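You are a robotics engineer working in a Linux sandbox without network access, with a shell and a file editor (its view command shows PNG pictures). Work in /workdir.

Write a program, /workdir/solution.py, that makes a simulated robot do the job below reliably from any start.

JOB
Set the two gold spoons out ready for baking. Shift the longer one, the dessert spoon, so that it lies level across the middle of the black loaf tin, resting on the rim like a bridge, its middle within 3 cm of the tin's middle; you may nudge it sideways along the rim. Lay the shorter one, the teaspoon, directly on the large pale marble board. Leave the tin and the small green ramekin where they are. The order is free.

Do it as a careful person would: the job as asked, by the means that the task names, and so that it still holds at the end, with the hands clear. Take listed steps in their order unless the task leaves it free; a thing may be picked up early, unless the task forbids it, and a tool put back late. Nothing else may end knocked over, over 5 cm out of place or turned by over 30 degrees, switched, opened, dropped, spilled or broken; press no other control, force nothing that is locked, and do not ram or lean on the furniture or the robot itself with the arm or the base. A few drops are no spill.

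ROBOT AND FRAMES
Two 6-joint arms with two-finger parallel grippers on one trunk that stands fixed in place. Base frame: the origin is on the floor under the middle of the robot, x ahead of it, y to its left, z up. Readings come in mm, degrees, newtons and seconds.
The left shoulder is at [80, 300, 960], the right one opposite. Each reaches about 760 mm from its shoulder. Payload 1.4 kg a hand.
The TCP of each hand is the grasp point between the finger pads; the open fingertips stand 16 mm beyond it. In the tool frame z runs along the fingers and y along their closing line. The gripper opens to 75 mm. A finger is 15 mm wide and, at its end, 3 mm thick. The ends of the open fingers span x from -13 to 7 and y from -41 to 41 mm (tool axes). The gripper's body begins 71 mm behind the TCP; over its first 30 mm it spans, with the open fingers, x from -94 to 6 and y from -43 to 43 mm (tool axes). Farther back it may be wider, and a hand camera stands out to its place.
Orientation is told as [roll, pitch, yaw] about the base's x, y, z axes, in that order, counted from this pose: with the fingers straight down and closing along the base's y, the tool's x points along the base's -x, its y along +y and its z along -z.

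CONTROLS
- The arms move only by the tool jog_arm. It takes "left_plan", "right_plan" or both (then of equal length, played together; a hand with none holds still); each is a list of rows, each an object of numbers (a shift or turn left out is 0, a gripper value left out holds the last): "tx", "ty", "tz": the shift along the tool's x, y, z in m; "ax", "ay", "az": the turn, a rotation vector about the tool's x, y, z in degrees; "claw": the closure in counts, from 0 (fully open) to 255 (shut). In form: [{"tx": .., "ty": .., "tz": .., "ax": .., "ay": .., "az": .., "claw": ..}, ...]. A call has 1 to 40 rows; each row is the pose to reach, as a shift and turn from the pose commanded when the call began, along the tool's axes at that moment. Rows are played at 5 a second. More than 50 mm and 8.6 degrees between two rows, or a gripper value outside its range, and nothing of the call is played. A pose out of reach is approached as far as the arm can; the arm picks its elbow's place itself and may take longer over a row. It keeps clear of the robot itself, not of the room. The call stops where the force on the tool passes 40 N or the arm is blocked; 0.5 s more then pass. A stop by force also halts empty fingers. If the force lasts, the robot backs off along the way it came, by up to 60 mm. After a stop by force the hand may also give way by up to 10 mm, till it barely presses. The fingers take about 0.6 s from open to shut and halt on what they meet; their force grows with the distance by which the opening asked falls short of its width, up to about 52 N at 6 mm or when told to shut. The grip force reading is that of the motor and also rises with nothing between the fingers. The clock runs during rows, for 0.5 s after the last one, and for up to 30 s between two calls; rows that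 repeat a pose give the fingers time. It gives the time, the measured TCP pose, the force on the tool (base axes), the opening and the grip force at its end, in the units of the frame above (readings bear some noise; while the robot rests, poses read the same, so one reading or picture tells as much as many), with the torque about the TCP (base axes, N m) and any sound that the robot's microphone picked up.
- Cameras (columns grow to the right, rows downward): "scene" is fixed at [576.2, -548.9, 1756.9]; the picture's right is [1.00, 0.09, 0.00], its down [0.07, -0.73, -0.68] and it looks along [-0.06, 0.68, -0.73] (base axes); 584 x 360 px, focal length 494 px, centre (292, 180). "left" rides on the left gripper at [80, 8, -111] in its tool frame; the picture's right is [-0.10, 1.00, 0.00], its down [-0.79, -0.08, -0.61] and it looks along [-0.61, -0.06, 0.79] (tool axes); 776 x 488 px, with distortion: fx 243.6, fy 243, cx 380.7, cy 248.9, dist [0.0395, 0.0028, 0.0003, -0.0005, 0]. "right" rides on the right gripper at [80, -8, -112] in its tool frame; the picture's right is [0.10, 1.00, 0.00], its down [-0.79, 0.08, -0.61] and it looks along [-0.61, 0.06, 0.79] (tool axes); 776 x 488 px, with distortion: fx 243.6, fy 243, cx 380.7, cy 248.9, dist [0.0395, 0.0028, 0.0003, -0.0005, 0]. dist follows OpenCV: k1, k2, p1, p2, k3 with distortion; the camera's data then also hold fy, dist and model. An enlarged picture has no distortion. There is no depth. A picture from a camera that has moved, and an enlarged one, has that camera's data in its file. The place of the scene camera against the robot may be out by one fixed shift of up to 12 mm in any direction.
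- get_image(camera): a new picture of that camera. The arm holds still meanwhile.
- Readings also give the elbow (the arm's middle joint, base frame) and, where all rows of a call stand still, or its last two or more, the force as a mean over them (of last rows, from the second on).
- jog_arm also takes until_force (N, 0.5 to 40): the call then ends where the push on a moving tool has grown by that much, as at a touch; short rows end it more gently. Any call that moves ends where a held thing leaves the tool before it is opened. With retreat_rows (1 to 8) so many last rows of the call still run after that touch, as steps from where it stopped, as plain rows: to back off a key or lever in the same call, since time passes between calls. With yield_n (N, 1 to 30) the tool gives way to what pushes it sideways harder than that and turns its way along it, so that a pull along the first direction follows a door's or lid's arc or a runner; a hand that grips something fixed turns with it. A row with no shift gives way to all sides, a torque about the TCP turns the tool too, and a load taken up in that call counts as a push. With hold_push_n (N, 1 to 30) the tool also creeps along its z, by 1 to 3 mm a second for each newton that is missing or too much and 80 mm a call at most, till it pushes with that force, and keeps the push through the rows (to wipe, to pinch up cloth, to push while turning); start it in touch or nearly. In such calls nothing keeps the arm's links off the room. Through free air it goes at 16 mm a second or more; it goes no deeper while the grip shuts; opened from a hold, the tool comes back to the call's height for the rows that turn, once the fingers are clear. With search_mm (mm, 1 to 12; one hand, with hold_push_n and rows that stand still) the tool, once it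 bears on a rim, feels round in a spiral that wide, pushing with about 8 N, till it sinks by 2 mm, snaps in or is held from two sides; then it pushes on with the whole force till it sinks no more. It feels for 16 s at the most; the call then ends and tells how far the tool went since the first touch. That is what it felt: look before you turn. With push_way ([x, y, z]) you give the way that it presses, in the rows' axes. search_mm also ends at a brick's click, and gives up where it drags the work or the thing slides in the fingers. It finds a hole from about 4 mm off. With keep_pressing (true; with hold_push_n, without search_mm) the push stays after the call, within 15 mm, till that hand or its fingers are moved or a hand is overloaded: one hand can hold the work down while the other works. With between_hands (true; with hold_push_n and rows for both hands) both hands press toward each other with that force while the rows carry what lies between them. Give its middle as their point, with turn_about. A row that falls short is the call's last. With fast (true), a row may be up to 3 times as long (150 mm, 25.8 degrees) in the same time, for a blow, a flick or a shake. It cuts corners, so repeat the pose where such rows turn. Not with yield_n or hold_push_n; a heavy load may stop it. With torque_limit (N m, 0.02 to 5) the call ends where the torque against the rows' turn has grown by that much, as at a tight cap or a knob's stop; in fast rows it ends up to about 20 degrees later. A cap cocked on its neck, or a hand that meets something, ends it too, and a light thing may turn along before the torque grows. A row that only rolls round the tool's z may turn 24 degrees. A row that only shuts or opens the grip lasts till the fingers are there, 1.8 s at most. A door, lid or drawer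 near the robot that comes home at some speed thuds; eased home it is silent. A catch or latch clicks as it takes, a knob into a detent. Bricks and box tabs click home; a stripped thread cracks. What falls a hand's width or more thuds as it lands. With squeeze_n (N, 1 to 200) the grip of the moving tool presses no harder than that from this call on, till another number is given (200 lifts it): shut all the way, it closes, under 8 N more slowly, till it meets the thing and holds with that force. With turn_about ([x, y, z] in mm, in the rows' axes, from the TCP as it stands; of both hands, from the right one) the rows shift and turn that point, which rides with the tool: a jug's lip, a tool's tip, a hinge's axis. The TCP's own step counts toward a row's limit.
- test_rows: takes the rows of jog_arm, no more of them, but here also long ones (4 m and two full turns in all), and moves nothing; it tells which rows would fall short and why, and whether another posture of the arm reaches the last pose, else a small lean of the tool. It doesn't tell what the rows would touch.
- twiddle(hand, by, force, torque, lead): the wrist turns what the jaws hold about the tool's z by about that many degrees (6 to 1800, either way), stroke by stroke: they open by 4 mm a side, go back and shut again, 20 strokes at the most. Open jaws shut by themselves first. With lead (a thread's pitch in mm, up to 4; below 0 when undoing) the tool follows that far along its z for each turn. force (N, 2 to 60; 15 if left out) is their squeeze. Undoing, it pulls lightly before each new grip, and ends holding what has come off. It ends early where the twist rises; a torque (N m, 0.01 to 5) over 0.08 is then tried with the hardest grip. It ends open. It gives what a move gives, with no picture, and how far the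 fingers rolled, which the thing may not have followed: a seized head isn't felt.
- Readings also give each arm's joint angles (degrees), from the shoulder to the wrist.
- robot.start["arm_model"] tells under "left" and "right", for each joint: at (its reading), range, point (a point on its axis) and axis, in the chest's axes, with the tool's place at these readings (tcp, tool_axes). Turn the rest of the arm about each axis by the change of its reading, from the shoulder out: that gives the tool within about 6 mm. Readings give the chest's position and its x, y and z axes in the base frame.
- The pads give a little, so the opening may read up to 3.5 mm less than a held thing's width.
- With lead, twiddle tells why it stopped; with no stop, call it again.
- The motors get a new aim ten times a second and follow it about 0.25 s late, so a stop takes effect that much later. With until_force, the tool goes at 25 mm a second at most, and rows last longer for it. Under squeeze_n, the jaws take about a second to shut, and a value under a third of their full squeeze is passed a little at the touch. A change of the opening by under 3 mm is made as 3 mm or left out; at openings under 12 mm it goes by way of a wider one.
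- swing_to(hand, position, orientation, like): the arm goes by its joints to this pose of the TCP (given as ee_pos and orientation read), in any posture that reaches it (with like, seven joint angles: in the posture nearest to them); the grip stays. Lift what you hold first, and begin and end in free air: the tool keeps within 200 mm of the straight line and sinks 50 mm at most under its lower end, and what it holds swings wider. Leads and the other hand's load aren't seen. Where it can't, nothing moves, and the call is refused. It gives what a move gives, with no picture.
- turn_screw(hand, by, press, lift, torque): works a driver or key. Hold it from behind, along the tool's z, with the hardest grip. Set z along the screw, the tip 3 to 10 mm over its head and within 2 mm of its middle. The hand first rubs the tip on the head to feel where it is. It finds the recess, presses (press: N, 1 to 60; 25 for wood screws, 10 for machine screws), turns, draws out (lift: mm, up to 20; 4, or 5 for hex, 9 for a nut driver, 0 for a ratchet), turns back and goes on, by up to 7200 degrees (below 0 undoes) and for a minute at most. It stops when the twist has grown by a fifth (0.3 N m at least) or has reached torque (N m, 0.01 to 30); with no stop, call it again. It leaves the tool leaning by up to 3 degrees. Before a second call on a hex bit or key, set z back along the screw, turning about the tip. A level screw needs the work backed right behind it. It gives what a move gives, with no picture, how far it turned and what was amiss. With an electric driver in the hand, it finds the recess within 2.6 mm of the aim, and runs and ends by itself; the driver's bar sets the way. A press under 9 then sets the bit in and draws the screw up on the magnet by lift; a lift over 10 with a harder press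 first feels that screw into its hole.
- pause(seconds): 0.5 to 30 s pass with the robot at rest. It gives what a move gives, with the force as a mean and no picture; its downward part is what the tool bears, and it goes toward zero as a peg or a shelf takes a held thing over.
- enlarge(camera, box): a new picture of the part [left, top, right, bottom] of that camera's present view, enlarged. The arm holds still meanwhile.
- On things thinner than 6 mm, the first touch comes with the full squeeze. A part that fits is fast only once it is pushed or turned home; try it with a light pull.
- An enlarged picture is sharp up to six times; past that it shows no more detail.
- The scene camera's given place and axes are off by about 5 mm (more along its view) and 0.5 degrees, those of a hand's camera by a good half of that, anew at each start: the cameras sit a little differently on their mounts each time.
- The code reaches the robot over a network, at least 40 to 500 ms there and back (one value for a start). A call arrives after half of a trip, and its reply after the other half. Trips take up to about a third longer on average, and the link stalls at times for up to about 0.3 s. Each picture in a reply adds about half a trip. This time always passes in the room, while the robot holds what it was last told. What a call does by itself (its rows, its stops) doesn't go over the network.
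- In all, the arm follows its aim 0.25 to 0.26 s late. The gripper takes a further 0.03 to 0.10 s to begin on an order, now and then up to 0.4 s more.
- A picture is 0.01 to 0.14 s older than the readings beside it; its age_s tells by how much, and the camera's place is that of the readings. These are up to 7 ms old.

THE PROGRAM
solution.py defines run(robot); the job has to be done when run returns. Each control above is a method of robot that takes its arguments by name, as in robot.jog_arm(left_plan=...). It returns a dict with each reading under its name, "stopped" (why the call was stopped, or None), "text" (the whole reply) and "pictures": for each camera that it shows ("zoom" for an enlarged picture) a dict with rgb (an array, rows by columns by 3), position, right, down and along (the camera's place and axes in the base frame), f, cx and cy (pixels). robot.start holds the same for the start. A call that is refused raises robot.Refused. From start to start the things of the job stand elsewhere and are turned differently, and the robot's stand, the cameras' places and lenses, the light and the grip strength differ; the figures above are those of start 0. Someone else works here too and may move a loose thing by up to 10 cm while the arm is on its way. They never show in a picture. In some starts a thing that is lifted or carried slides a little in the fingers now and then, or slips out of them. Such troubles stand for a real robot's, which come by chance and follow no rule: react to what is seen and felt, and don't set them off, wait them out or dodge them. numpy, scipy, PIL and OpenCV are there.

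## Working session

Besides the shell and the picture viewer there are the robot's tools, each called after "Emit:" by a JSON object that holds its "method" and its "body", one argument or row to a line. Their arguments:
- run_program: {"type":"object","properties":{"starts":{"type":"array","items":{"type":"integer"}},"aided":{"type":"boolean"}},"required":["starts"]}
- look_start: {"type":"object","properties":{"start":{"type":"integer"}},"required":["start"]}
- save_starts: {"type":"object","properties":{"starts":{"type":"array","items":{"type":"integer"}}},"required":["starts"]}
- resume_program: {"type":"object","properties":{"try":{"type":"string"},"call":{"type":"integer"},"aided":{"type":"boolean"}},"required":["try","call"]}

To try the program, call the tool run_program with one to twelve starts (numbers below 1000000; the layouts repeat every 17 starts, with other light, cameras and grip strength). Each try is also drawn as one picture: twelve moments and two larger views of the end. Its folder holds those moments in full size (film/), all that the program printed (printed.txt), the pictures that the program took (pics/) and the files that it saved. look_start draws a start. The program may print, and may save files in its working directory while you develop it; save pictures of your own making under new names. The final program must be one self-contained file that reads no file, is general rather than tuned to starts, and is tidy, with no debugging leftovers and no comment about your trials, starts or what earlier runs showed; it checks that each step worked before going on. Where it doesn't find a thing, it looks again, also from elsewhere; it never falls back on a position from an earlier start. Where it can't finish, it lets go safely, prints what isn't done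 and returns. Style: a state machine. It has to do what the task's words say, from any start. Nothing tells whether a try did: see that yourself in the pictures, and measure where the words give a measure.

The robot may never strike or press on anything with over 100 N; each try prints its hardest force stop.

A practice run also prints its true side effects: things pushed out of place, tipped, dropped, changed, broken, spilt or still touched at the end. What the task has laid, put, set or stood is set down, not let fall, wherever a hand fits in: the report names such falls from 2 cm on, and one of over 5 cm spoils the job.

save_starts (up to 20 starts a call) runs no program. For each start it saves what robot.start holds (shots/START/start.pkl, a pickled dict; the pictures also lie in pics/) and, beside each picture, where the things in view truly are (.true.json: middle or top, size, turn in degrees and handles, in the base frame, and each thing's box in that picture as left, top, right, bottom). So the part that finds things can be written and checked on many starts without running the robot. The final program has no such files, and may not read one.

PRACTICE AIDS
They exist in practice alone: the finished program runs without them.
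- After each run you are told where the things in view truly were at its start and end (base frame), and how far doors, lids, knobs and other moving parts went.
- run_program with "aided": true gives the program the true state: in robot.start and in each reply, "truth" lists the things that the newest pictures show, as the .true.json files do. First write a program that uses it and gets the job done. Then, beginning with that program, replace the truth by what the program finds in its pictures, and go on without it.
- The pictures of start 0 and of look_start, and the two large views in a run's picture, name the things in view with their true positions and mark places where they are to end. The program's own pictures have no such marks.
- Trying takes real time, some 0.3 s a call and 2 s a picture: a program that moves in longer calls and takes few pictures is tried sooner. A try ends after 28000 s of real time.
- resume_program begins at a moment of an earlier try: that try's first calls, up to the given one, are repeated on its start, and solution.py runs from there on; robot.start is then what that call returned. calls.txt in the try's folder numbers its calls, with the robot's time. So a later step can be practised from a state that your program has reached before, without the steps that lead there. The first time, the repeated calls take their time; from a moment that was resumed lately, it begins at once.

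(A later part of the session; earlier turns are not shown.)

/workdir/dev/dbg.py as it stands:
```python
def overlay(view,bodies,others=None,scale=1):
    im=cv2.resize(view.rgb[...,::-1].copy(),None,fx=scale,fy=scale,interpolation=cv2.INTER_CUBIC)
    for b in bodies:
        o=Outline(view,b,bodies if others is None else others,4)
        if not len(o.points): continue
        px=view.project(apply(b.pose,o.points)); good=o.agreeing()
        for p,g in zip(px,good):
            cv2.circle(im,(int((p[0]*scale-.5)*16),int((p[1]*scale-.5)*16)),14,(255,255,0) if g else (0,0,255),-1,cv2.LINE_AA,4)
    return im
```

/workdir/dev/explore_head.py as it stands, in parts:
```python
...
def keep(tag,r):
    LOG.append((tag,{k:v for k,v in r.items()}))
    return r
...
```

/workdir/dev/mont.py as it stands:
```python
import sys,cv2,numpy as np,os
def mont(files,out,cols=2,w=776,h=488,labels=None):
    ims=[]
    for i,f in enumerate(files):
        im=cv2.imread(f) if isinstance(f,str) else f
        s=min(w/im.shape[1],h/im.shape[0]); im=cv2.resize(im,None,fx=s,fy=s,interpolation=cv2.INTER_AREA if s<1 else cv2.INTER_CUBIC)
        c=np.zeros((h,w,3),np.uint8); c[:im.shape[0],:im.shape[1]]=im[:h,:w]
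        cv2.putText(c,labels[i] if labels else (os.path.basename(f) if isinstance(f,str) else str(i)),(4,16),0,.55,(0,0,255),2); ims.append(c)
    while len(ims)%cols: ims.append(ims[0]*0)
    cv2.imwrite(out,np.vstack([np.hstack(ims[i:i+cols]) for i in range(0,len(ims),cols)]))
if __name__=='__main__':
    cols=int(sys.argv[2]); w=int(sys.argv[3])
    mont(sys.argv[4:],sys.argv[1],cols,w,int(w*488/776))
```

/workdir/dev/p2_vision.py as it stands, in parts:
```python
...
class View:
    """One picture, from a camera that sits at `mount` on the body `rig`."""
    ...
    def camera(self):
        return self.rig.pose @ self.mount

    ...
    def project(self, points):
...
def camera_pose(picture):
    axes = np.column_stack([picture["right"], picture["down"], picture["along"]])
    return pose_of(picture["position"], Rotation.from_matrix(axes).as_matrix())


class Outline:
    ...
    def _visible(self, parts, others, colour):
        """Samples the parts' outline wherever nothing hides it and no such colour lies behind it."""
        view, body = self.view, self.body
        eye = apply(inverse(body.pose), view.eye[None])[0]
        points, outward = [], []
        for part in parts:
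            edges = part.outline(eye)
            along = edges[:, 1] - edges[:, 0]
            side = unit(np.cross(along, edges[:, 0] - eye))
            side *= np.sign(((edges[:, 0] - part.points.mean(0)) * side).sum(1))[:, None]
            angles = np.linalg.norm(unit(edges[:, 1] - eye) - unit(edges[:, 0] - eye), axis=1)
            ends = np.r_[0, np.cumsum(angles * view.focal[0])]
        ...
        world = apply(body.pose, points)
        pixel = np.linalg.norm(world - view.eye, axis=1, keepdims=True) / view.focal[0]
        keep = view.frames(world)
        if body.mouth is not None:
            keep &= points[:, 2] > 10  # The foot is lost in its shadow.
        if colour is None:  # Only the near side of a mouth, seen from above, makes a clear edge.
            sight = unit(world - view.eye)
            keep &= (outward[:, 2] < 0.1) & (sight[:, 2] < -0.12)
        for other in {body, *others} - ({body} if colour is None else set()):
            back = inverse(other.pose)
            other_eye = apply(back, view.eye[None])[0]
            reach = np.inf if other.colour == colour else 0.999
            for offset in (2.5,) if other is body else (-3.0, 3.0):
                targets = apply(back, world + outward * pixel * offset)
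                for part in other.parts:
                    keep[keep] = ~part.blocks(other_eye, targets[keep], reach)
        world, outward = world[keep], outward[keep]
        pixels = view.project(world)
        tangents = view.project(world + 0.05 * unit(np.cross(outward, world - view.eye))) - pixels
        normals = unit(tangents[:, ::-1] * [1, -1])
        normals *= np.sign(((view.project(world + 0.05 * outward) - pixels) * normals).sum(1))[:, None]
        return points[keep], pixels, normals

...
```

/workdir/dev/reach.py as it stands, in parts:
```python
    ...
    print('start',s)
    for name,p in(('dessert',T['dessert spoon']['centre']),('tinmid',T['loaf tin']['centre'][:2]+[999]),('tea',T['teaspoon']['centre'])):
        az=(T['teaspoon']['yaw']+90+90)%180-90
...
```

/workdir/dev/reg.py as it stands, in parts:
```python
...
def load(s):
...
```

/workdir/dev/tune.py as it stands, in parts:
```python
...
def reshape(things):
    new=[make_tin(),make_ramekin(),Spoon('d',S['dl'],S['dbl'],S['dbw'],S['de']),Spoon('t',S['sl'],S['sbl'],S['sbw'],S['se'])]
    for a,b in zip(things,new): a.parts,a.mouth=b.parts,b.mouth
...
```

```bash
cd /workdir/dev; mkdir -p old; cp p1_geom.py p2_vision.py old/; cat > p1_geom.py <<'E'
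"""Set two spoons out for baking: the dessert spoon across the middle of the loaf
tin, the teaspoon on the marble board.

The scene camera finds the things by fitting their outlines. Each hand then locates
itself against those things with its own camera, since the arm's readings are too
coarse for a 3 mm handle. Lengths are in mm, angles in radians, poses are 4 x 4.
"""
import enum
import itertools
from dataclasses import dataclass, field

import cv2
import numpy as np
from scipy.ndimage import gaussian_filter1d, map_coordinates, maximum_filter, uniform_filter1d
from scipy.spatial import ConvexHull
from scipy.spatial.transform import Rotation

DEG = np.pi / 180
AHEAD, LEFT, UP = np.eye(3)
FINGERS_DOWN = np.diag([-1.0, 1.0, -1.0])


# --------------------------------------------------------------------------- geometry

def turn(vectors):
    """Rotation matrices from rotation vectors."""
    flat = Rotation.from_rotvec(np.reshape(vectors, (-1, 3))).as_matrix()
    return flat.reshape(np.shape(vectors) + (3,))


def about(axis, angles):
    return turn(np.multiply.outer(angles, axis))


def pose_of(position=(0, 0, 0), rotation=np.eye(3)):
    position, rotation = np.asarray(position, float), np.asarray(rotation, float)
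    pose = np.zeros(np.broadcast_shapes(position.shape[:-1], rotation.shape[:-2]) + (4, 4))
    pose[..., :3, :3], pose[..., :3, 3], pose[..., 3, 3] = rotation, position, 1
    return pose


def flat_pose(position, yaw):
    return pose_of(position, about(UP, yaw))


def shifted(pose, shift):
    return pose_of(pose[..., :3, 3] + shift, pose[..., :3, :3])


def inverse(pose):
    return np.linalg.inv(pose)


def apply(pose, points):
    """Points (n x 3) under one pose, or under each of a stack of poses."""
    return points @ np.swapaxes(pose[..., :3, :3], -1, -2) + pose[..., None, :3, 3]


def difference(pose, origin):
    """Shift and rotation vector, in base axes, that lead from origin to pose."""
    rotation = Rotation.from_matrix(pose[:3, :3] @ origin[:3, :3].T)
    return np.r_[pose[:3, 3] - origin[:3, 3], rotation.as_rotvec()]


def stepped(pose, step):
    """The pose after a shift and a turn about its own origin, both in base axes."""
    return pose_of(pose[:3, 3] + step[..., :3], turn(step[..., 3:]) @ pose[:3, :3])


def between(start, end, count):
    return stepped(start, np.outer(np.linspace(0, 1, count), difference(end, start)))


def distance(pose, other):
    return np.linalg.norm(pose[..., :3, 3] - other[..., :3, 3], axis=-1)


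def yaw_of(pose):
    return np.arctan2(pose[..., 1, 0], pose[..., 0, 0])


def wrapped(angle, period=2 * np.pi):
    return (angle + period / 2) % period - period / 2


def unit(vectors):
    return vectors / np.maximum(np.linalg.norm(vectors, axis=-1, keepdims=True), 1e-9)


def combinations(*axes):
    return np.array(list(itertools.product(*axes)), float)


def ellipse(half_x, half_y, z, centre_x=0.0, count=20):
    angle = (np.arange(count) + 0.5) * 2 * np.pi / count
    return np.c_[centre_x + half_x * np.cos(angle), half_y * np.sin(angle), np.full(count, z)]


def outside(*overshoots):
    """Signed distance from a block, given how far a point lies beyond it in each direction."""
    overshoots = np.array(overshoots)
    return np.linalg.norm(np.maximum(overshoots, 0), axis=0) + np.minimum(overshoots.max(0), 0)


class Convex:
    """A convex part. A hollow one is open at its top face."""

    def __init__(self, *clouds, hollow=False):
        points = np.vstack(clouds)
        hull = ConvexHull(points)
        self.hollow = hollow
        self.points = points[hull.vertices]
        self.facets = hull.equations
        self.planes = np.unique(hull.equations.round(5), axis=0)
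        pairs = [(i, j) for i, row in enumerate(hull.neighbors) for j in row
                 if i < j and self.facets[i, :3] @ self.facets[j, :3] < 1 - 1e-9]
        self.edge_facets = np.array(pairs)
        self.edges = np.array([points[np.intersect1d(hull.simplices[i], hull.simplices[j])]
                               for i, j in pairs])

    def wireframe(self, spacing):
        return np.vstack([np.linspace(a, b, int(np.linalg.norm(b - a) / spacing) + 2) for a, b in self.edges])

    def outline(self, eye):
        """The edges that bound the part as seen from eye."""
        facing = (self.facets[:, :3] @ eye + self.facets[:, 3] > 0)[self.edge_facets]
        return self.edges[facing[:, 0] != facing[:, 1]]

    def blocks(self, eye, targets, reach):
        """Which lines of sight meet the part within reach times the way to their target."""
        rate = (targets - eye) @ self.planes[:, :3].T
        rate[np.abs(rate) < 1e-9] = 1e-9
        time = -(self.planes[:, :3] @ eye + self.planes[:, 3]) / rate
        entries = np.where(rate < 0, time, -np.inf)
        enter, leave = entries.max(1), np.where(rate > 0, time, np.inf).min(1)
        met = (enter < leave) & (enter < reach) & (leave > 0)
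        if self.hollow:
            met &= ~((self.planes[entries.argmax(1), 2] > 0.99) & (leave > reach))
        return met


def wireframe(parts, spacing):
    points = np.vstack([part.wireframe(spacing) for part in parts])
    return points[np.unique((points / spacing * 2).round(), axis=0, return_index=True)[1]]


# ----------------------------------------------------------------------------- things

@dataclass(eq=False)
class Body:
    """Something with a pose: a thing, a hand, or the stand of a camera."""
    name: str
    colour: str = "dark"
    parts: list = field(default_factory=list)
    mouth: Convex = None
    pose: np.ndarray = field(default_factory=pose_of)

    @property
    def position(self):
        return self.pose[:3, 3]

    def local(self, points):
        return (points - self.position) @ self.pose[:3, :3]

    def hides(self, eye, targets, reach=0.999):
        eye, targets = self.local(eye), self.local(targets)
        return np.any([part.blocks(eye, targets, reach) for part in self.parts], axis=0)


class Vessel(Body):
    """A round or oblong dish. The origin lies under its middle; x runs along it."""
    FLOOR = 4.0

    def __init__(self, name, colour, size, corner, rim, flange, taper):
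        self.length, self.width, self.height = size
        self.corner, self.rim, self.taper = corner, rim, taper
        top = self.height
        lip = Convex(self.ring(0.6, top), self.ring(0, top - 1.2), self.ring(0, top - 3.3), hollow=True)
        wall = Convex(self.ring(flange + 0.6, top), self.ring(flange + taper, 3), hollow=True)
        super().__init__(name, colour, [lip, wall], Convex(self.ring(rim, top + 0.1), self.ring(rim, top + 0.2)))

    def ring(self, inset, z):
        radius = max(self.corner - inset, 9)
        circle = ellipse(radius, radius, 0, count=16 if radius < 20 else 32)
        straight = np.array([self.length / 2, self.width / 2, 0]) - (inset + radius) * (AHEAD + LEFT)
        return circle + np.sign(circle) * straight + z * UP

    def inset(self, points):
        """How far points lie within the outer edge, seen from above."""
        x, y, _ = np.moveaxis(np.abs(self.local(points)), -1, 0)
        return self.corner - outside(x - self.length / 2 + self.corner, y - self.width / 2 + self.corner)

    def gap(self, points):
        """Distance from the wall."""
        inset, z = self.inset(points), points[..., 2] - self.position[2]
        wall = self.rim + self.taper * np.clip(1 - z / self.height, 0, 1)
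        return outside(np.maximum(-inset, inset - wall), z - self.height)

    @property
    def top(self):
        return self.position[2] + self.height


class Spoon(Body):
    """The origin lies under the spoon's middle; x runs from the bowl to the handle's end."""
    THICKNESS, NECK_WIDTH, END_WIDTH, height = 3.3, 6.8, 10.8, 7.0

    def __init__(self, name, length, bowl_length, bowl_width):
        self.length, self.bowl_length, self.bowl_width = length, bowl_length, bowl_width
        self.neck, self.bowl_middle = bowl_length - length / 2, (bowl_length - length) / 2
        bowl = [ellipse(bowl_length / 2 * size, bowl_width / 2 * size, z, self.bowl_middle, 24)
                for size, z in ((1, self.height), (1, 5.2), (0.78, 2.2), (0.3, 0))]
        handle = [combinations([x], [-self.width_at(x) / 2, self.width_at(x) / 2], [0, self.THICKNESS])
                  for x in (self.neck, length / 2)]
        super().__init__(name, "gold", [Convex(*bowl), Convex(*handle)])
        self.skin = wireframe(self.parts, 8)

    def width_at(self, x):
        return np.interp(x, [self.neck, self.length / 2], [self.NECK_WIDTH, self.END_WIDTH])

    def bowl_gap(self, points):
        x, y, z = np.moveaxis(self.local(points), -1, 0)
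        across = np.hypot((x - self.bowl_middle) * self.bowl_width / self.bowl_length, y) - self.bowl_width / 2
        return outside(across, np.maximum(-z, z - self.height))

    def gap(self, points):
        x, y, z = np.moveaxis(np.abs(self.local(points)), -1, 0)
        handle = outside(x - self.length / 2, y - self.END_WIDTH / 2, z - self.THICKNESS)
        return np.minimum(handle, self.bowl_gap(points))


class Board(Body):
    """The origin lies in the middle of the top face; x runs along it."""
    length, width, THICKNESS = 440.0, 330.0, 16.0

    def inset(self, points):
        x, y, _ = np.moveaxis(np.abs(self.local(points)), -1, 0)
        return np.minimum(self.length / 2 - x, self.width / 2 - y)


class Worktop:
    """The things of the job, where they were last seen."""

    def __init__(self):
        self.board = Board("marble board")
        self.tin = Vessel("loaf tin", "dark", (249.5, 130, 70), corner=17, rim=8, flange=4, taper=12.5)
        self.ramekin = Vessel("ramekin", "green", (88, 88, 42), corner=44, rim=3.2, flange=0, taper=4.3)
        self.dessert_spoon = Spoon("dessert spoon", 184, 57.5, 38)
        self.teaspoon = Spoon("teaspoon", 134, 41.5, 28)
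        self.vessels, self.spoons = [self.tin, self.ramekin], [self.dessert_spoon, self.teaspoon]
        self.things = self.vessels + self.spoons

    def floor(self, points):
        """The level of the flat surface under each point."""
        level = self.board.position[2] - Board.THICKNESS * (self.board.inset(points) < 0)
        for vessel in self.vessels:
            level = np.where(vessel.inset(points) > vessel.rim, vessel.position[2] + vessel.FLOOR, level)
        return level

    def gap(self, points, held=None):
        """Distance from the nearest thing that stands above the floor."""
        return np.min([thing.gap(points) for thing in self.things if thing is not held], axis=0)
E
python3 - <<'E'
s=open('/workdir/dev/p2_vision.py').read()
old=s[s.index("        for other in {body, *others}"):s.index("        world, outward = world[keep], outward[keep]")]
new='''        for other in {body, *others} - ({body} if colour is None else set()):
            for offset in (2.5,) if other is body else (-3.0, 3.0):
                targets = (world + outward * pixel * offset)[keep]
                keep[keep] = ~other.hides(view.eye, targets, np.inf if other.colour == colour else 0.999)
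'''
s=s.replace(old,new).replace("eye = apply(inverse(body.pose), view.eye[None])[0]","eye = body.local(view.eye)")
open('/workdir/dev/p2_vision.py','w').write(s)
E
cat > p4_arm.py <<'E'

# ------------------------------------------------------------------------------- arms

FULL_OPENING = 75.0
FINGER_CORNER = np.array([6.5, 0.0, 16.0])  # The lowest point of a finger that leans forward.


def finger_parts(opening):
    """Both fingertips, then both finger roots, in the tool frame."""
    def section(sign, z, x_from, x_to, thickness, relief):
        return combinations([x_from, x_to], sign * (opening / 2 + np.array([relief, thickness])), [z])

    tip, waist, root = (16, -5, 6.5, 2.6, 0), (-12, -27, 6.9, 7.9, 0.4), (-54, -60, 6.1, 26, 1.2)
    return [Convex(section(sign, *a), section(sign, *b))
            for a, b in ((tip, waist), (waist, root)) for sign in (-1, 1)]


def palm_parts(opening):
    half = max(48, opening / 2 + 27)
    return [Convex(combinations([-94, 6.5], [-half, half], [-87, -52])),
            Convex(ellipse(30, 30, -87, -44, 8), ellipse(30, 30, -195, -44, 8))]


def camera_parts(y):
    return [Convex(combinations([-16, 76], [y - 5, y + 5], [-126, -114])),
            Convex(combinations([72, 102], [y - 13, y + 13], [-135, -105]))]


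def tool_rotation(heading, tilt):
    """Fingers that lean from straight down toward `heading` by `tilt`, closing level."""
    return about(UP, heading) @ about(LEFT, -tilt) @ FINGERS_DOWN


class Arm:
    """What an arm can reach: a pivot, three joints in one upright plane, and a swing and a roll."""
    SHOULDER_OFFSET, UPPER_ARM, FOREARM, WRIST_LINK = 20.0, 264.0, 252.3, 74.0
    ELBOW_STRAIGHT = 13.8 * DEG
    WRIST = np.array([-44.0, 0.0, -166.5])

    def __init__(self, start, side):
        model = start["arm_model"][side]
        chest = pose_of(start["chest position"], np.transpose(start["chest axes"]))
        pivot, shoulder = apply(chest, np.array(model["point"][:2], float))
        self.pivot = np.r_[pivot[:2], shoulder[2]]
        self.ranges = np.radians(model["range"])[[1, 3, 4, 5, 6]]
        self.ranges[1, 0] = self.ELBOW_STRAIGHT + 20 * DEG

    def solve(self, poses):
        """The joint angles from the shoulder out, and the places of shoulder, elbow and wrist joints."""
        wrist = poses[..., :3, :3] @ self.WRIST + poses[..., :3, 3]
        outward = unit((wrist - self.pivot) * (AHEAD + LEFT))
        sideways = np.cross(UP, outward)
        x, fingers = poses[..., :3, 0], poses[..., :3, 2]

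        def dot(a, b):
            return (a * b).sum(-1)

        def direction(pitch):
            return np.sin(pitch)[..., None] * outward + np.cos(pitch)[..., None] * UP

        link_pitch = np.arctan2(dot(fingers, outward), fingers[..., 2]) % (2 * np.pi)
        shoulder = self.pivot + self.SHOULDER_OFFSET * outward
        forearm_end = wrist - self.WRIST_LINK * direction(link_pitch)
        span = forearm_end - shoulder
        bend = np.arccos(np.clip((dot(span, span) - self.UPPER_ARM ** 2 - self.FOREARM ** 2)
                                 / (2 * self.UPPER_ARM * self.FOREARM), -1, 1))
        lift = np.arctan2(dot(span, outward), span[..., 2]) \
            - np.arctan2(self.FOREARM * np.sin(bend), self.UPPER_ARM + self.FOREARM * np.cos(bend))
        elbow = bend + self.ELBOW_STRAIGHT
        swing_axis = direction(link_pitch + np.pi / 2)
        roll = np.arctan2(dot(np.cross(swing_axis, x), fingers), dot(swing_axis, x))
        angles = np.stack([lift, elbow, link_pitch - lift - elbow, np.arccos(dot(fingers, sideways)), roll], -1)
        return angles, [shoulder, shoulder + self.UPPER_ARM * direction(lift), forearm_end, wrist]

    def slack(self, poses):
        """How far the tightest joint stays from its limit; negative where a pose is out of reach."""
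        angles = self.solve(poses)[0]
        return np.minimum(angles - self.ranges[:, 0], self.ranges[:, 1] - angles).min(-1)
E
cat > common.py <<'E'
import pickle,json,sys,glob,os,time
D=os.path.dirname(os.path.abspath(__file__))
for f in sorted(glob.glob(D+'/p[0-9]_*.py'))+[D+'/dbg.py']: exec(compile(open(f).read(),f,'exec'))
from mont import mont
np.set_printoptions(precision=1,suppress=True,linewidth=200)
def read_pose(r,side): return pose_of(r[side+'_ee_pos'],Rotation.from_euler('xyz',r[side+'_orientation'],degrees=True).as_matrix()@FINGERS_DOWN)
def shot(s):
    return pickle.load(open(f'{D}/../shots/{s}/start.pkl','rb')),json.load(open(f'{D}/../shots/{s}/pics/000_scene.true.json'))['things']
E
cat >> dbg.py <<'E'
def true_top(truth,top=None):
    T={o['name']:o for o in truth}; top=top or Worktop()
    for b,dy in zip(top.things,(0,0,-90,-90)):
        if b.name in T: o=T[b.name]; b.pose=flat_pose(list(o['centre'][:2])+[o['foot_top_z'][0]],(o['yaw']+dy)*DEG)
    o=T['marble pastry board']; top.board.pose=flat_pose(list(o['centre'][:2])+[o['foot_top_z'][1]],(o['yaw']+90)*DEG)
    return top
E
cat > t.py <<'E'
from common import *
for s in (2,3,12):
    L=pickle.load(open(f'../runs/005_start{s}/log.pkl','rb')); st=L[0][1]
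    for t,r in L[::5]:
        if t=='jog':
            for h in('left','right'):
                a,p=Arm(st,h).solve(read_pose(r,h)); print(h,a/DEG,np.array(r[h+'_joint angles'])[[1,3,4,5,6]],p[1]-r[h+'_elbow'])
E
python3 t.py | head -40
```

```text
left [-18.2  93.8  74.4  89.9  -0.3] [-18.2  93.8  74.4  90.    0.2] [-0.2  0.1 -0.4]
right [  7.8 118.4  53.3  90.4  -0.2] [  7.9 118.3  53.3  90.4  -0.2] [ 0.1 -0.3 -0.5]
left [15.7 63.9 62.5 86.  -5.1] [15.7 63.9 62.5 93.9  5.1] [ 0.4 -0.1  0. ]
right [  7.8 118.4  53.3  90.4  -0.2] [  7.9 118.3  53.3  90.4  -0.2] [ 0.1 -0.3 -0.5]
left [ -2.2 112.1  64.5  89.9  -0.4] [ -2.2 112.1  64.4  90.1   0.3] [-0.1 -0.1 -0.3]
right [-18.2  94.2  74.6  89.9  -0.2] [-18.1  94.2  74.5  89.8  -0.3] [-0.2  0.4 -0.4]
left [ -2.3 112.2  64.5  89.9  -0.3] [ -2.2 112.2  64.4  90.1   0.3] [-0.1 -0.1 -0.3]
right [ 28.4  37.3  85.7 114.7  37.5] [ 28.4  37.4  85.6 114.8  37.5] [0.6 0.3 0. ]
left [ 1.4 90.7 87.7 89.4 35.9] [  1.3  90.8  87.7  90.6 -35.9] [ 0.3  0.4 -0.1]
right [-17.9  93.7  74.6  89.8  -0.3] [-17.9  93.7  74.6  89.8  -0.4] [-0.3 -0.   0.3]
left [ 1.4 90.7 87.7 89.4 35.9] [  1.3  90.8  87.7  90.6 -35.9] [ 0.3  0.4 -0.1]
right [ 35.2  54.7  30.8  48.1 -21.3] [ 35.3  54.5  30.9  48.1 -21.3] [-0.8 -0.4  0.8]
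left [ 1.4 90.7 87.7 89.4 35.9] [  1.3  90.8  87.7  90.6 -35.9] [ 0.3  0.4 -0.1]
right [-18.5  94.1  74.9  90.1   0.2] [-18.4  94.1  74.8  90.1   0.1] [ 0.5 -0.4  0.3]
left [ 1.4 90.7 87.7 89.4 36. ] [  1.3  90.8  87.7  90.6 -35.9] [ 0.3  0.3 -0.1]
right [24.9 48.6 63.9 84.  -6.1] [25.  48.4 63.9 83.9 -6.1] [-0.7 -0.2  0.4]
left [-18.6  94.2  74.7  90.4   0.1] [-18.6  94.2  74.7  89.5  -0.2] [-0.3 -0.1 -0.3]
right [26.8 93.3 60.6 89.6 -0.3] [26.8 93.3 60.6 89.6 -0.3] [ 0.2  0.2 -0.7]
left [ 22.4  54.7  86.8  56.5 -62.8] [ 22.4  54.7  86.7 123.6  62.8] [ 0.1 -0.4 -0.2]
right [26.8 93.3 60.6 89.6 -0.2] [26.8 93.3 60.6 89.6 -0.3] [ 0.2  0.1 -0.7]
```

```bash
cd /workdir/dev; cat > p5_plan.py <<'E'

# --------------------------------------------------------------------------- planning

APPROACH_OPENING = 24.0
HOVER = 22.0  # Height over the grip from which the fingers come straight down.
PINCH_DEPTH, NUDGE_DEPTH = 5.0, 9.0  # How far the fingertips reach below the handle.
HAND_SKIN = wireframe(finger_parts(APPROACH_OPENING) + palm_parts(APPROACH_OPENING), 8)


@dataclass
class Plan:
    hand: "Hand"
    spoon: Spoon
    grip: np.ndarray  # The hand's pose in the spoon's frame.
    goal: np.ndarray  # The spoon's pose at the end.
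    lifts: bool
    cost: float


def shortfall(value, least, ample):
    """A cost that is 0 from `ample` on, 4 at `least` and infinite below that."""
    return np.where(value < least, np.inf, 4 * np.maximum((ample - value) / (ample - least), 0) ** 2)


def cheapest(costs, surcharge):
    """Index and total of the least costs + surcharge(indices), asking for few surcharges."""
    order = np.argsort(costs)
    best, least = None, np.inf
    for first in range(0, len(order), 100):
        batch = order[first:first + 100]
        if costs[batch[0]] >= least:
            break
        totals = costs[batch] + surcharge(batch)
        if totals.min() < least:
            best, least = batch[totals.argmin()], totals.min()
    return best, least


def reach_cost(hand, poses):
    """For having the hand at these poses and just over them."""
    slack = np.minimum(hand.arm.slack(poses), hand.arm.slack(shifted(poses, HOVER * UP)))
    return shortfall(slack / DEG, 2.5, 10)


def clearance(worktop, hand, poses, spoon=None):
    """The hand's distance from everything but the handle of `spoon`. Fingertips may touch the floor."""
    points = apply(poses, hand.skin)
    over_floor = (points[..., 2] - worktop.floor(points))[..., hand.skin[:, 2] < -10]
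    return np.minimum(worktop.gap(points, spoon).min(-1), over_floor.min(-1))


def grips_on(spoon, depth, rolls):
    """Hand poses in the spoon's frame with the fingers astride the handle, and their costs."""
    balance = -0.05 * spoon.length
    facing, tilt, roll, along = combinations(
        (0, np.pi), np.arange(8, 70, 3) * DEG, np.multiply(rolls, DEG),
        np.arange(spoon.neck + 12, spoon.length / 2 - 15, 6)).T
    upright = tool_rotation(facing, tilt)
    position = -upright @ [0.5, 0, 12]
    position[:, 2] = -depth - (upright @ FINGER_CORNER)[:, 2]
    grips = pose_of(np.outer(along, AHEAD), about(AHEAD, roll)) @ pose_of(position, upright)
    costs = ((tilt / DEG - 30) / 18) ** 2 + (roll / DEG / 12) ** 2 + ((along - balance) / 15) ** 2
    return grips, costs + shortfall(spoon.bowl_gap(apply(spoon.pose @ grips, HAND_SKIN)).min(-1), 3, 7)


def choose(worktop, hands, spoon, grips, grip_costs, goals, goal_costs, lifts):
    """The cheapest hand, grip and goal that are within reach and clear at both ends."""
    plans = []
    for hand in hands:
        costs = grip_costs + hand.handicap + reach_cost(hand, spoon.pose @ grips)
        usable = np.argsort(costs)[:min(np.isfinite(costs).sum(), 250)]
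        costs = costs[usable] + shortfall(clearance(worktop, hand, spoon.pose @ grips[usable], spoon), 3, 10)
        ends = goals[None] @ grips[usable, None]
        costs = (costs[:, None] + goal_costs + reach_cost(hand, ends)).ravel()
        ends = ends.reshape(-1, 4, 4)
        best, cost = cheapest(costs, lambda batch: shortfall(clearance(worktop, hand, ends[batch], spoon), 4, 14))
        if best is not None:
            grip, goal = divmod(best, len(goals))
            plans.append(Plan(hand, spoon, grips[usable[grip]], goals[goal], lifts, cost))
    return min(plans, key=lambda plan: plan.cost, default=None)


def bridge_pose(tin, spoon, side, offset=0.0):
    """The spoon square across the tin, its bowl on the rim and its handle toward the tin's side * y."""
    across = -(tin.width - tin.rim) / 2 - spoon.bowl_middle
    return tin.pose @ flat_pose([offset, side * across, tin.height], side * np.pi / 2)


def plan_nudge(worktop, hands):
    """Sliding the dessert spoon along the rim, as near to the tin's middle as a hand can follow."""
    tin, spoon = worktop.tin, worktop.dessert_spoon
    side = np.sign(spoon.pose[:3, 0] @ tin.pose[:3, 1])
    start = tin.local(spoon.position)[0]
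    offsets = np.arange(0, abs(start) - 10, 5)
    goals = np.array([bridge_pose(tin, spoon, side, np.sign(start) * offset) for offset in offsets])
    costs = (np.minimum(offsets, 20) / 7) ** 2 + np.maximum(offsets - 15, 0)
    return choose(worktop, hands, spoon, *grips_on(spoon, NUDGE_DEPTH, range(-36, 37, 6)), goals, costs, False)


def plan_carry(worktop, hands, spoon, goals, costs):
    room = (spoon.position[2] - worktop.floor(spoon.position))
    costs = costs + (wrapped(yaw_of(goals) - yaw_of(spoon.pose)) / (35 * DEG)) ** 2 + distance(goals, spoon.pose) / 100
    best = np.argsort(costs)[:min(np.isfinite(costs).sum(), 1500)]
    grips = grips_on(spoon, np.clip(room - 3, 0, PINCH_DEPTH), (-16, -8, 0, 8, 16))
    return choose(worktop, hands, spoon, *grips, goals[best], costs[best], True)


def board_places(worktop, spoon):
    """Poses of the spoon flat on the board, and costs that grow near an edge or another thing."""
    board = worktop.board
    x, y, yaw = combinations(np.arange(-192, 193, 12), np.arange(-132, 133, 12),
                             yaw_of(spoon.pose) - yaw_of(board.pose) + np.arange(-90, 91, 15) * DEG).T
    places = board.pose @ flat_pose(np.c_[x, y, 0 * x], yaw)
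    points = apply(places, spoon.skin[::4])
    free = np.min([-vessel.inset(points) for vessel in worktop.vessels] + [worktop.gap(points, spoon)], axis=0)
    return places, shortfall(board.inset(points).min(-1), 18, 55) + shortfall(free.min(-1), 10, 28)
E
cat > t.py <<'E'
from common import *
class H:
    def __init__(s,st,side): s.name=side; s.arm=Arm(st,side); s.handicap=0; s.skin=np.vstack([HAND_SKIN,wireframe(camera_parts(8 if side=='left' else -8),8)])
def desc(p,top):
    if p is None: return 'NONE'
    g=p.grip; z=g[:3,2]; a=p.spoon.pose@g; b=p.goal@g
    return f"{p.hand.name[0]} cost {p.cost:.1f} tilt {np.degrees(np.arcsin(z[0])):.0f} roll {np.degrees(np.arctan2(z[1],-z[2])):.0f} along {(g@[.5,0,12,1])[0]:.0f} slack {p.hand.arm.slack(a)/DEG:.0f}/{p.hand.arm.slack(b)/DEG:.0f} clear {clearance(top,p.hand,a,p.spoon):.0f}/{clearance(top,p.hand,b,p.spoon):.0f}"
print(len(HAND_SKIN))
for s in range(17):
    st,tr=shot(s); top=true_top(tr); hands=[H(st,k) for k in('left','right')]
    t=time.time(); p=plan_nudge(top,hands); t1=time.time()
    q=plan_carry(top,hands,top.teaspoon,*board_places(top,top.teaspoon)); t2=time.time()
    print(s,desc(p,top),p and top.tin.local(p.goal[:3,3])[0].round(),f'{t1-t:.1f}s')
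    print('      ',desc(q,top),q and (top.teaspoon.local(q.goal[:3,3])[:2],round(wrapped(yaw_of(q.goal)-yaw_of(top.teaspoon.pose))/DEG),top.board.inset(apply(q.goal,top.teaspoon.skin)).min().round()),f'{t2-t1:.1f}s')
E
python3 t.py
```

```text
434
0 l cost 2.1 tilt 53 roll -6 along -4 slack 22/42 clear 15/23 0.0 1.2s
       l cost 9.5 tilt 47 roll -8 along -7 slack 54/15 clear 12/5 (array([106.3,  49. ]), 0, np.float64(36.0)) 2.2s
1 r cost 0.4 tilt 41 roll 0 along -10 slack 25/36 clear 15/29 0.0 0.9s
       l cost 1.9 tilt 32 roll 0 along -8 slack 16/34 clear 17/19 (array([119.9,  26.2]), -15, np.float64(47.0)) 3.6s
2 r cost 0.6 tilt 41 roll 6 along -10 slack 46/21 clear 14/28 0.0 1.1s
       l cost 5.5 tilt 44 roll -8 along -8 slack 54/17 clear 12/11 (array([106.6,  49.5]), 0, np.float64(36.0)) 1.6s
3 r cost 0.9 tilt -47 roll 0 along -11 slack 30/21 clear 14/37 0.0 1.0s
       r cost 8.9 tilt -53 roll 16 along 4 slack 15/65 clear 8/6 (array([125.2, -45.1]), 0, np.float64(50.0)) 2.8s
4 r cost 0.4 tilt 41 roll 0 along -10 slack 23/36 clear 14/29 0.0 1.1s
       l cost 1.9 tilt 32 roll 0 along -8 slack 17/42 clear 17/19 (array([119.8,  26. ]), -15, np.float64(47.0)) 3.5s
5 l cost 1.6 tilt 50 roll -6 along -4 slack 23/44 clear 15/25 0.0 1.0s
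       l cost 4.9 tilt 47 roll 0 along -1 slack 58/14 clear 17/8 (array([119.5,  25.7]), -15, np.float64(47.0)) 1.4s
6 r cost 0.6 tilt 41 roll -6 along -10 slack 22/33 clear 15/28 -0.0 0.9s
       l cost 2.0 tilt 32 roll 0 along -8 slack 16/43 clear 17/19 (array([118.7,  25.9]), -15, np.float64(47.0)) 3.1s
7 r cost 0.4 tilt 41 roll 0 along -10 slack 24/21 clear 14/29 -0.0 0.9s
       l cost 3.2 tilt 44 roll -8 along -8 slack 41/18 clear 12/12 (array([119.8,  26.6]), -15, np.float64(47.0)) 2.2s
8 r cost 0.1 tilt 35 roll 0 along -10 slack 39/26 clear 15/32 0.0 1.0s
       l cost 10.5 tilt 47 roll -8 along -7 slack 46/18 clear 12/5 (array([95., 61.]), 0, np.float64(24.0)) 4.1s
9 r cost 1.2 tilt 47 roll 0 along -4 slack 25/17 clear 14/30 0.0 1.0s
       l cost 2.2 tilt 41 roll 0 along -7 slack 41/17 clear 15/13 (array([121.8,  25.2]), -15, np.float64(48.0)) 1.3s
10 l cost 0.4 tilt 41 roll 0 along -10 slack 22/35 clear 14/29 0.0 1.2s
       NONE None 2.5s
11 r cost 3.5 tilt 59 roll 6 along 2 slack 39/17 clear 11/21 -0.0 0.8s
       l cost 7.3 tilt 47 roll 0 along -1 slack 50/14 clear 17/8 (array([107.4,  61.7]), 0, np.float64(24.0)) 1.6s
12 NONE None 0.8s
       l cost 1.9 tilt 29 roll 0 along -7 slack 25/35 clear 18/19 (array([119.6,  26.1]), -15, np.float64(47.0)) 1.2s
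13 l cost 1.0 tilt 44 roll -6 along -11 slack 20/38 clear 15/26 0.0 0.7s
       l cost 8.9 tilt 47 roll 0 along -7 slack 55/15 clear 14/4 (array([107.2,  49.7]), 0, np.float64(36.0)) 2.6s
14 r cost 0.7 tilt 44 roll 0 along -10 slack 34/20 clear 15/28 0.0 1.1s
       l cost 3.4 tilt 44 roll -8 along -8 slack 51/15 clear 12/12 (array([121.9,  24.4]), -15, np.float64(48.0)) 1.3s
15 r cost 1.1 tilt 44 roll -6 along -11 slack 17/33 clear 15/26 0.0 0.9s
       l cost 2.4 tilt 29 roll -8 along -7 slack 21/34 clear 16/16 (array([119.6,  25.7]), -15, np.float64(47.0)) 3.1s
16 r cost 0.6 tilt -44 roll 0 along -10 slack 35/22 clear 14/40 -0.0 1.1s
       r cost 8.9 tilt -53 roll 16 along 4 slack 15/59 clear 8/6 (array([124.2, -45.1]), 0, np.float64(50.0)) 2.2s
```

```bash
cd /workdir/dev; cat > t.py <<'E'
from common import *
ims=[]
for run in ('003_start0','004_start0'):
    L=pickle.load(open(f'../runs/{run}/log.pkl','rb'))
    for i,(t,r) in enumerate(L):
        print(i,t,list(r.get('pictures',{})),[round(p['f']) for p in r.get('pictures',{}).values()],r.get('left_ee_pos'),r.get('left_orientation'),r.get('right_ee_pos'))
E
python3 t.py; ls ../runs/00{2,3,4}_start0/pics/*zoom.png
```

```text
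0 jog [] [] [359.0, 297.7, 995.3] [-0.1, -4.6, 0.0] [306.6, -299.9, 883.9]
1 jog [] [] [397.1, 289.4, 1113.9] [-0.1, -33.9, -0.3] [306.6, -299.9, 883.9]
2 img ['left'] [244] None None None
3 jog [] [] [515.1, 264.0, 1118.7] [0.3, -44.8, -0.6] [306.6, -299.9, 883.9]
4 img ['left'] [244] None None None
5 jog [] [] [556.4, 263.7, 1060.9] [0.2, -39.9, -0.2] [306.6, -299.9, 883.9]
6 img ['left'] [244] None None None
7 zoom ['zoom'] [1780] None None None
8 jog [] [] [577.1, 262.4, 1010.6] [0.1, -35.1, -0.2] [306.6, -299.8, 883.9]
9 img ['left'] [244] None None None
10 zoom ['zoom'] [1780] None None None
11 jog [] [] [577.8, 262.6, 1012.3] [0.1, -35.4, -0.2] [306.6, -299.9, 883.9]
12 jog [] [] [578.7, 262.7, 1017.4] [0.1, -35.6, -0.2] [306.6, -299.9, 883.9]
13 jog [] [] [579.6, 262.7, 1018.7] [0.1, -35.6, -0.2] [306.6, -299.9, 883.9]
14 jog [] [] [578.8, 262.7, 1020.4] [0.1, -35.5, -0.1] [306.6, -299.9, 883.9]
15 jog [] [] [579.7, 264.2, 1022.0] [0.0, -35.6, 0.0] [306.6, -299.9, 883.9]
16 jog [] [] [579.8, 266.1, 1022.1] [0.0, -35.6, 0.1] [306.6, -299.8, 883.9]
17 jog [] [] [579.8, 267.2, 1022.1] [0.0, -35.6, 0.1] [306.6, -299.9, 883.9]
18 jog [] [] [580.2, 269.8, 1022.1] [0.1, -35.6, 0.1] [306.6, -299.9, 883.9]
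19 jog [] [] [580.0, 269.3, 1022.0] [0.1, -35.6, 0.1] [306.6, -299.8, 883.9]
20 jog [] [] [579.9, 268.1, 1022.0] [0.1, -35.6, 0.0] [306.6, -299.8, 883.9]
21 jog [] [] [579.7, 267.1, 1021.9] [0.1, -35.6, -0.1] [306.6, -299.8, 883.9]
22 jog [] [] [579.7, 264.5, 1021.9] [0.0, -35.6, -0.3] [306.6, -299.8, 883.9]
23 jog [] [] [579.7, 264.4, 1021.9] [0.0, -35.6, -0.3] [306.6, -299.8, 883.9]
24 jog [] [] [559.4, 263.5, 1077.7] [-0.2, -44.5, 0.1] [306.6, -299.9, 883.9]
25 jog [] [] [539.9, 62.6, 1102.9] [-0.3, -55.1, -0.2] [306.6, -300.0, 883.9]
26 img ['left'] [244] None None None
27 jog [] [] [567.5, 63.2, 1048.6] [0.0, -50.3, -0.1] [306.6, -299.8, 883.9]
28 img ['left'] [244] None None None
29 zoom ['zoom'] [1780] None None None
30 jog [] [] [569.2, 62.5, 1049.4] [0.0, -50.4, 0.0] [306.6, -299.8, 883.9]
31 img ['left'] [244] None None None
32 zoom ['zoom'] [1780] None None None
33 img ['zoom'] [943] None None None
34 jog [] [] [453.2, 98.4, 1118.1] [-0.2, -45.2, -19.4] [306.6, -299.8, 883.9]
35 img ['left'] [244] None None None
36 jog [] [] [478.9, 99.3, 1150.3] [-0.4, -50.3, -19.4] [306.6, -299.8, 883.9]
37 img ['left'] [244] None None None
0 jog [] [] [358.8, 297.8, 994.4] [-0.2, -4.3, -0.1] [306.6, -299.9, 883.9]
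1 jog [] [] [377.9, 259.6, 1114.8] [0.0, -33.9, -0.3] [306.6, -299.9, 883.9]
2 jog [] [] [397.7, 102.2, 1181.4] [-0.5, -60.1, -19.6] [306.6, -299.9, 883.9]
3 jog [] [] [437.7, 61.9, 1182.9] [-58.6, -37.1, 56.7] [306.6, -299.9, 883.9]
4 zoom ['zoom'] [774] None None None
5 zoom ['zoom'] [1978] None None None
6 jog [] [] [438.9, 61.1, 1180.5] [-58.2, -37.0, 56.6] [306.6, -299.9, 883.9]
7 zoom ['zoom'] [1978] None None None
8 jog [] [] [438.9, 60.9, 1181.8] [55.0, -43.2, -77.3] [306.6, -299.8, 883.9]
9 zoom ['zoom'] [774] None None None
10 zoom ['zoom'] [1978] None None None
11 jog [] [] [438.9, 60.8, 1181.6] [54.9, -43.2, -77.3] [306.6, -299.8, 883.9]
12 zoom ['zoom'] [1780] None None None
../runs/002_start0/pics/001_zoom.png
../runs/002_start0/pics/002_zoom.png
../runs/002_start0/pics/003_zoom.png
../runs/003_start0/pics/009_zoom.png
../runs/003_start0/pics/012_zoom.png
../runs/003_start0/pics/035_zoom.png
../runs/003_start0/pics/038_zoom.png
../runs/003_start0/pics/039_zoom.png
../runs/004_start0/pics/006_zoom.png
../runs/004_start0/pics/007_zoom.png
../runs/004_start0/pics/010_zoom.png
../runs/004_start0/pics/012_zoom.png
../runs/004_start0/pics/013_zoom.png
../runs/004_start0/pics/016_zoom.png
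```

```bash
cd /workdir/dev; cat > t.py <<'E'
from common import *
ims=[]
def campart(mount): return Convex(apply(mount,combinations([-12,12],[-12,12],[-26,0])))
for run,idx in (('003_start0',(10,29)),('004_start0',(4,9))):
    L=pickle.load(open(f'../runs/{run}/log.pkl','rb'))
    st=shot(0)[0]; mount=inverse(read_pose(st,'left'))@camera_pose(st['pictures']['left'])
    for i,(t,r) in enumerate(L):
        if t=='jog': last=r
        if i in idx:
            p=r['pictures']['zoom']; v=View(p,Body('x'),camera_pose(p)); H=read_pose(last,'left')
            k=3 if p['f']>1000 else 6
            im=cv2.resize(p['rgb'][...,::-1].copy(),None,fx=k,fy=k,interpolation=cv2.INTER_CUBIC); im=(255*(im/255)**.6).astype('u1')
            for part in [campart(mount)]+camera_parts(8)[:1]+palm_parts(25)[:1]:
                for a,b in (v.project(apply(H,part.edges.reshape(-1,3))).reshape(-1,2,2)*k).astype(int): cv2.line(im,tuple(a),tuple(b),(0,255,255),1)
            c=(v.project((H@mount)[:3,3])*k).astype(int); x=max(c[0]-250,0); y=max(c[1]-250,0)
            ims.append(im[y:y+500,x:x+800])
print(mount.round(2))
mont(ims,'/tmp/a.png',2,800,500)
E
python3 t.py
```

```text
[[  -0.1   -0.8   -0.6   80. ]
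 [   1.    -0.1   -0.1    7.6]
 [   0.    -0.6    0.8 -111.1]
 [   0.     0.     0.     1. ]]
```

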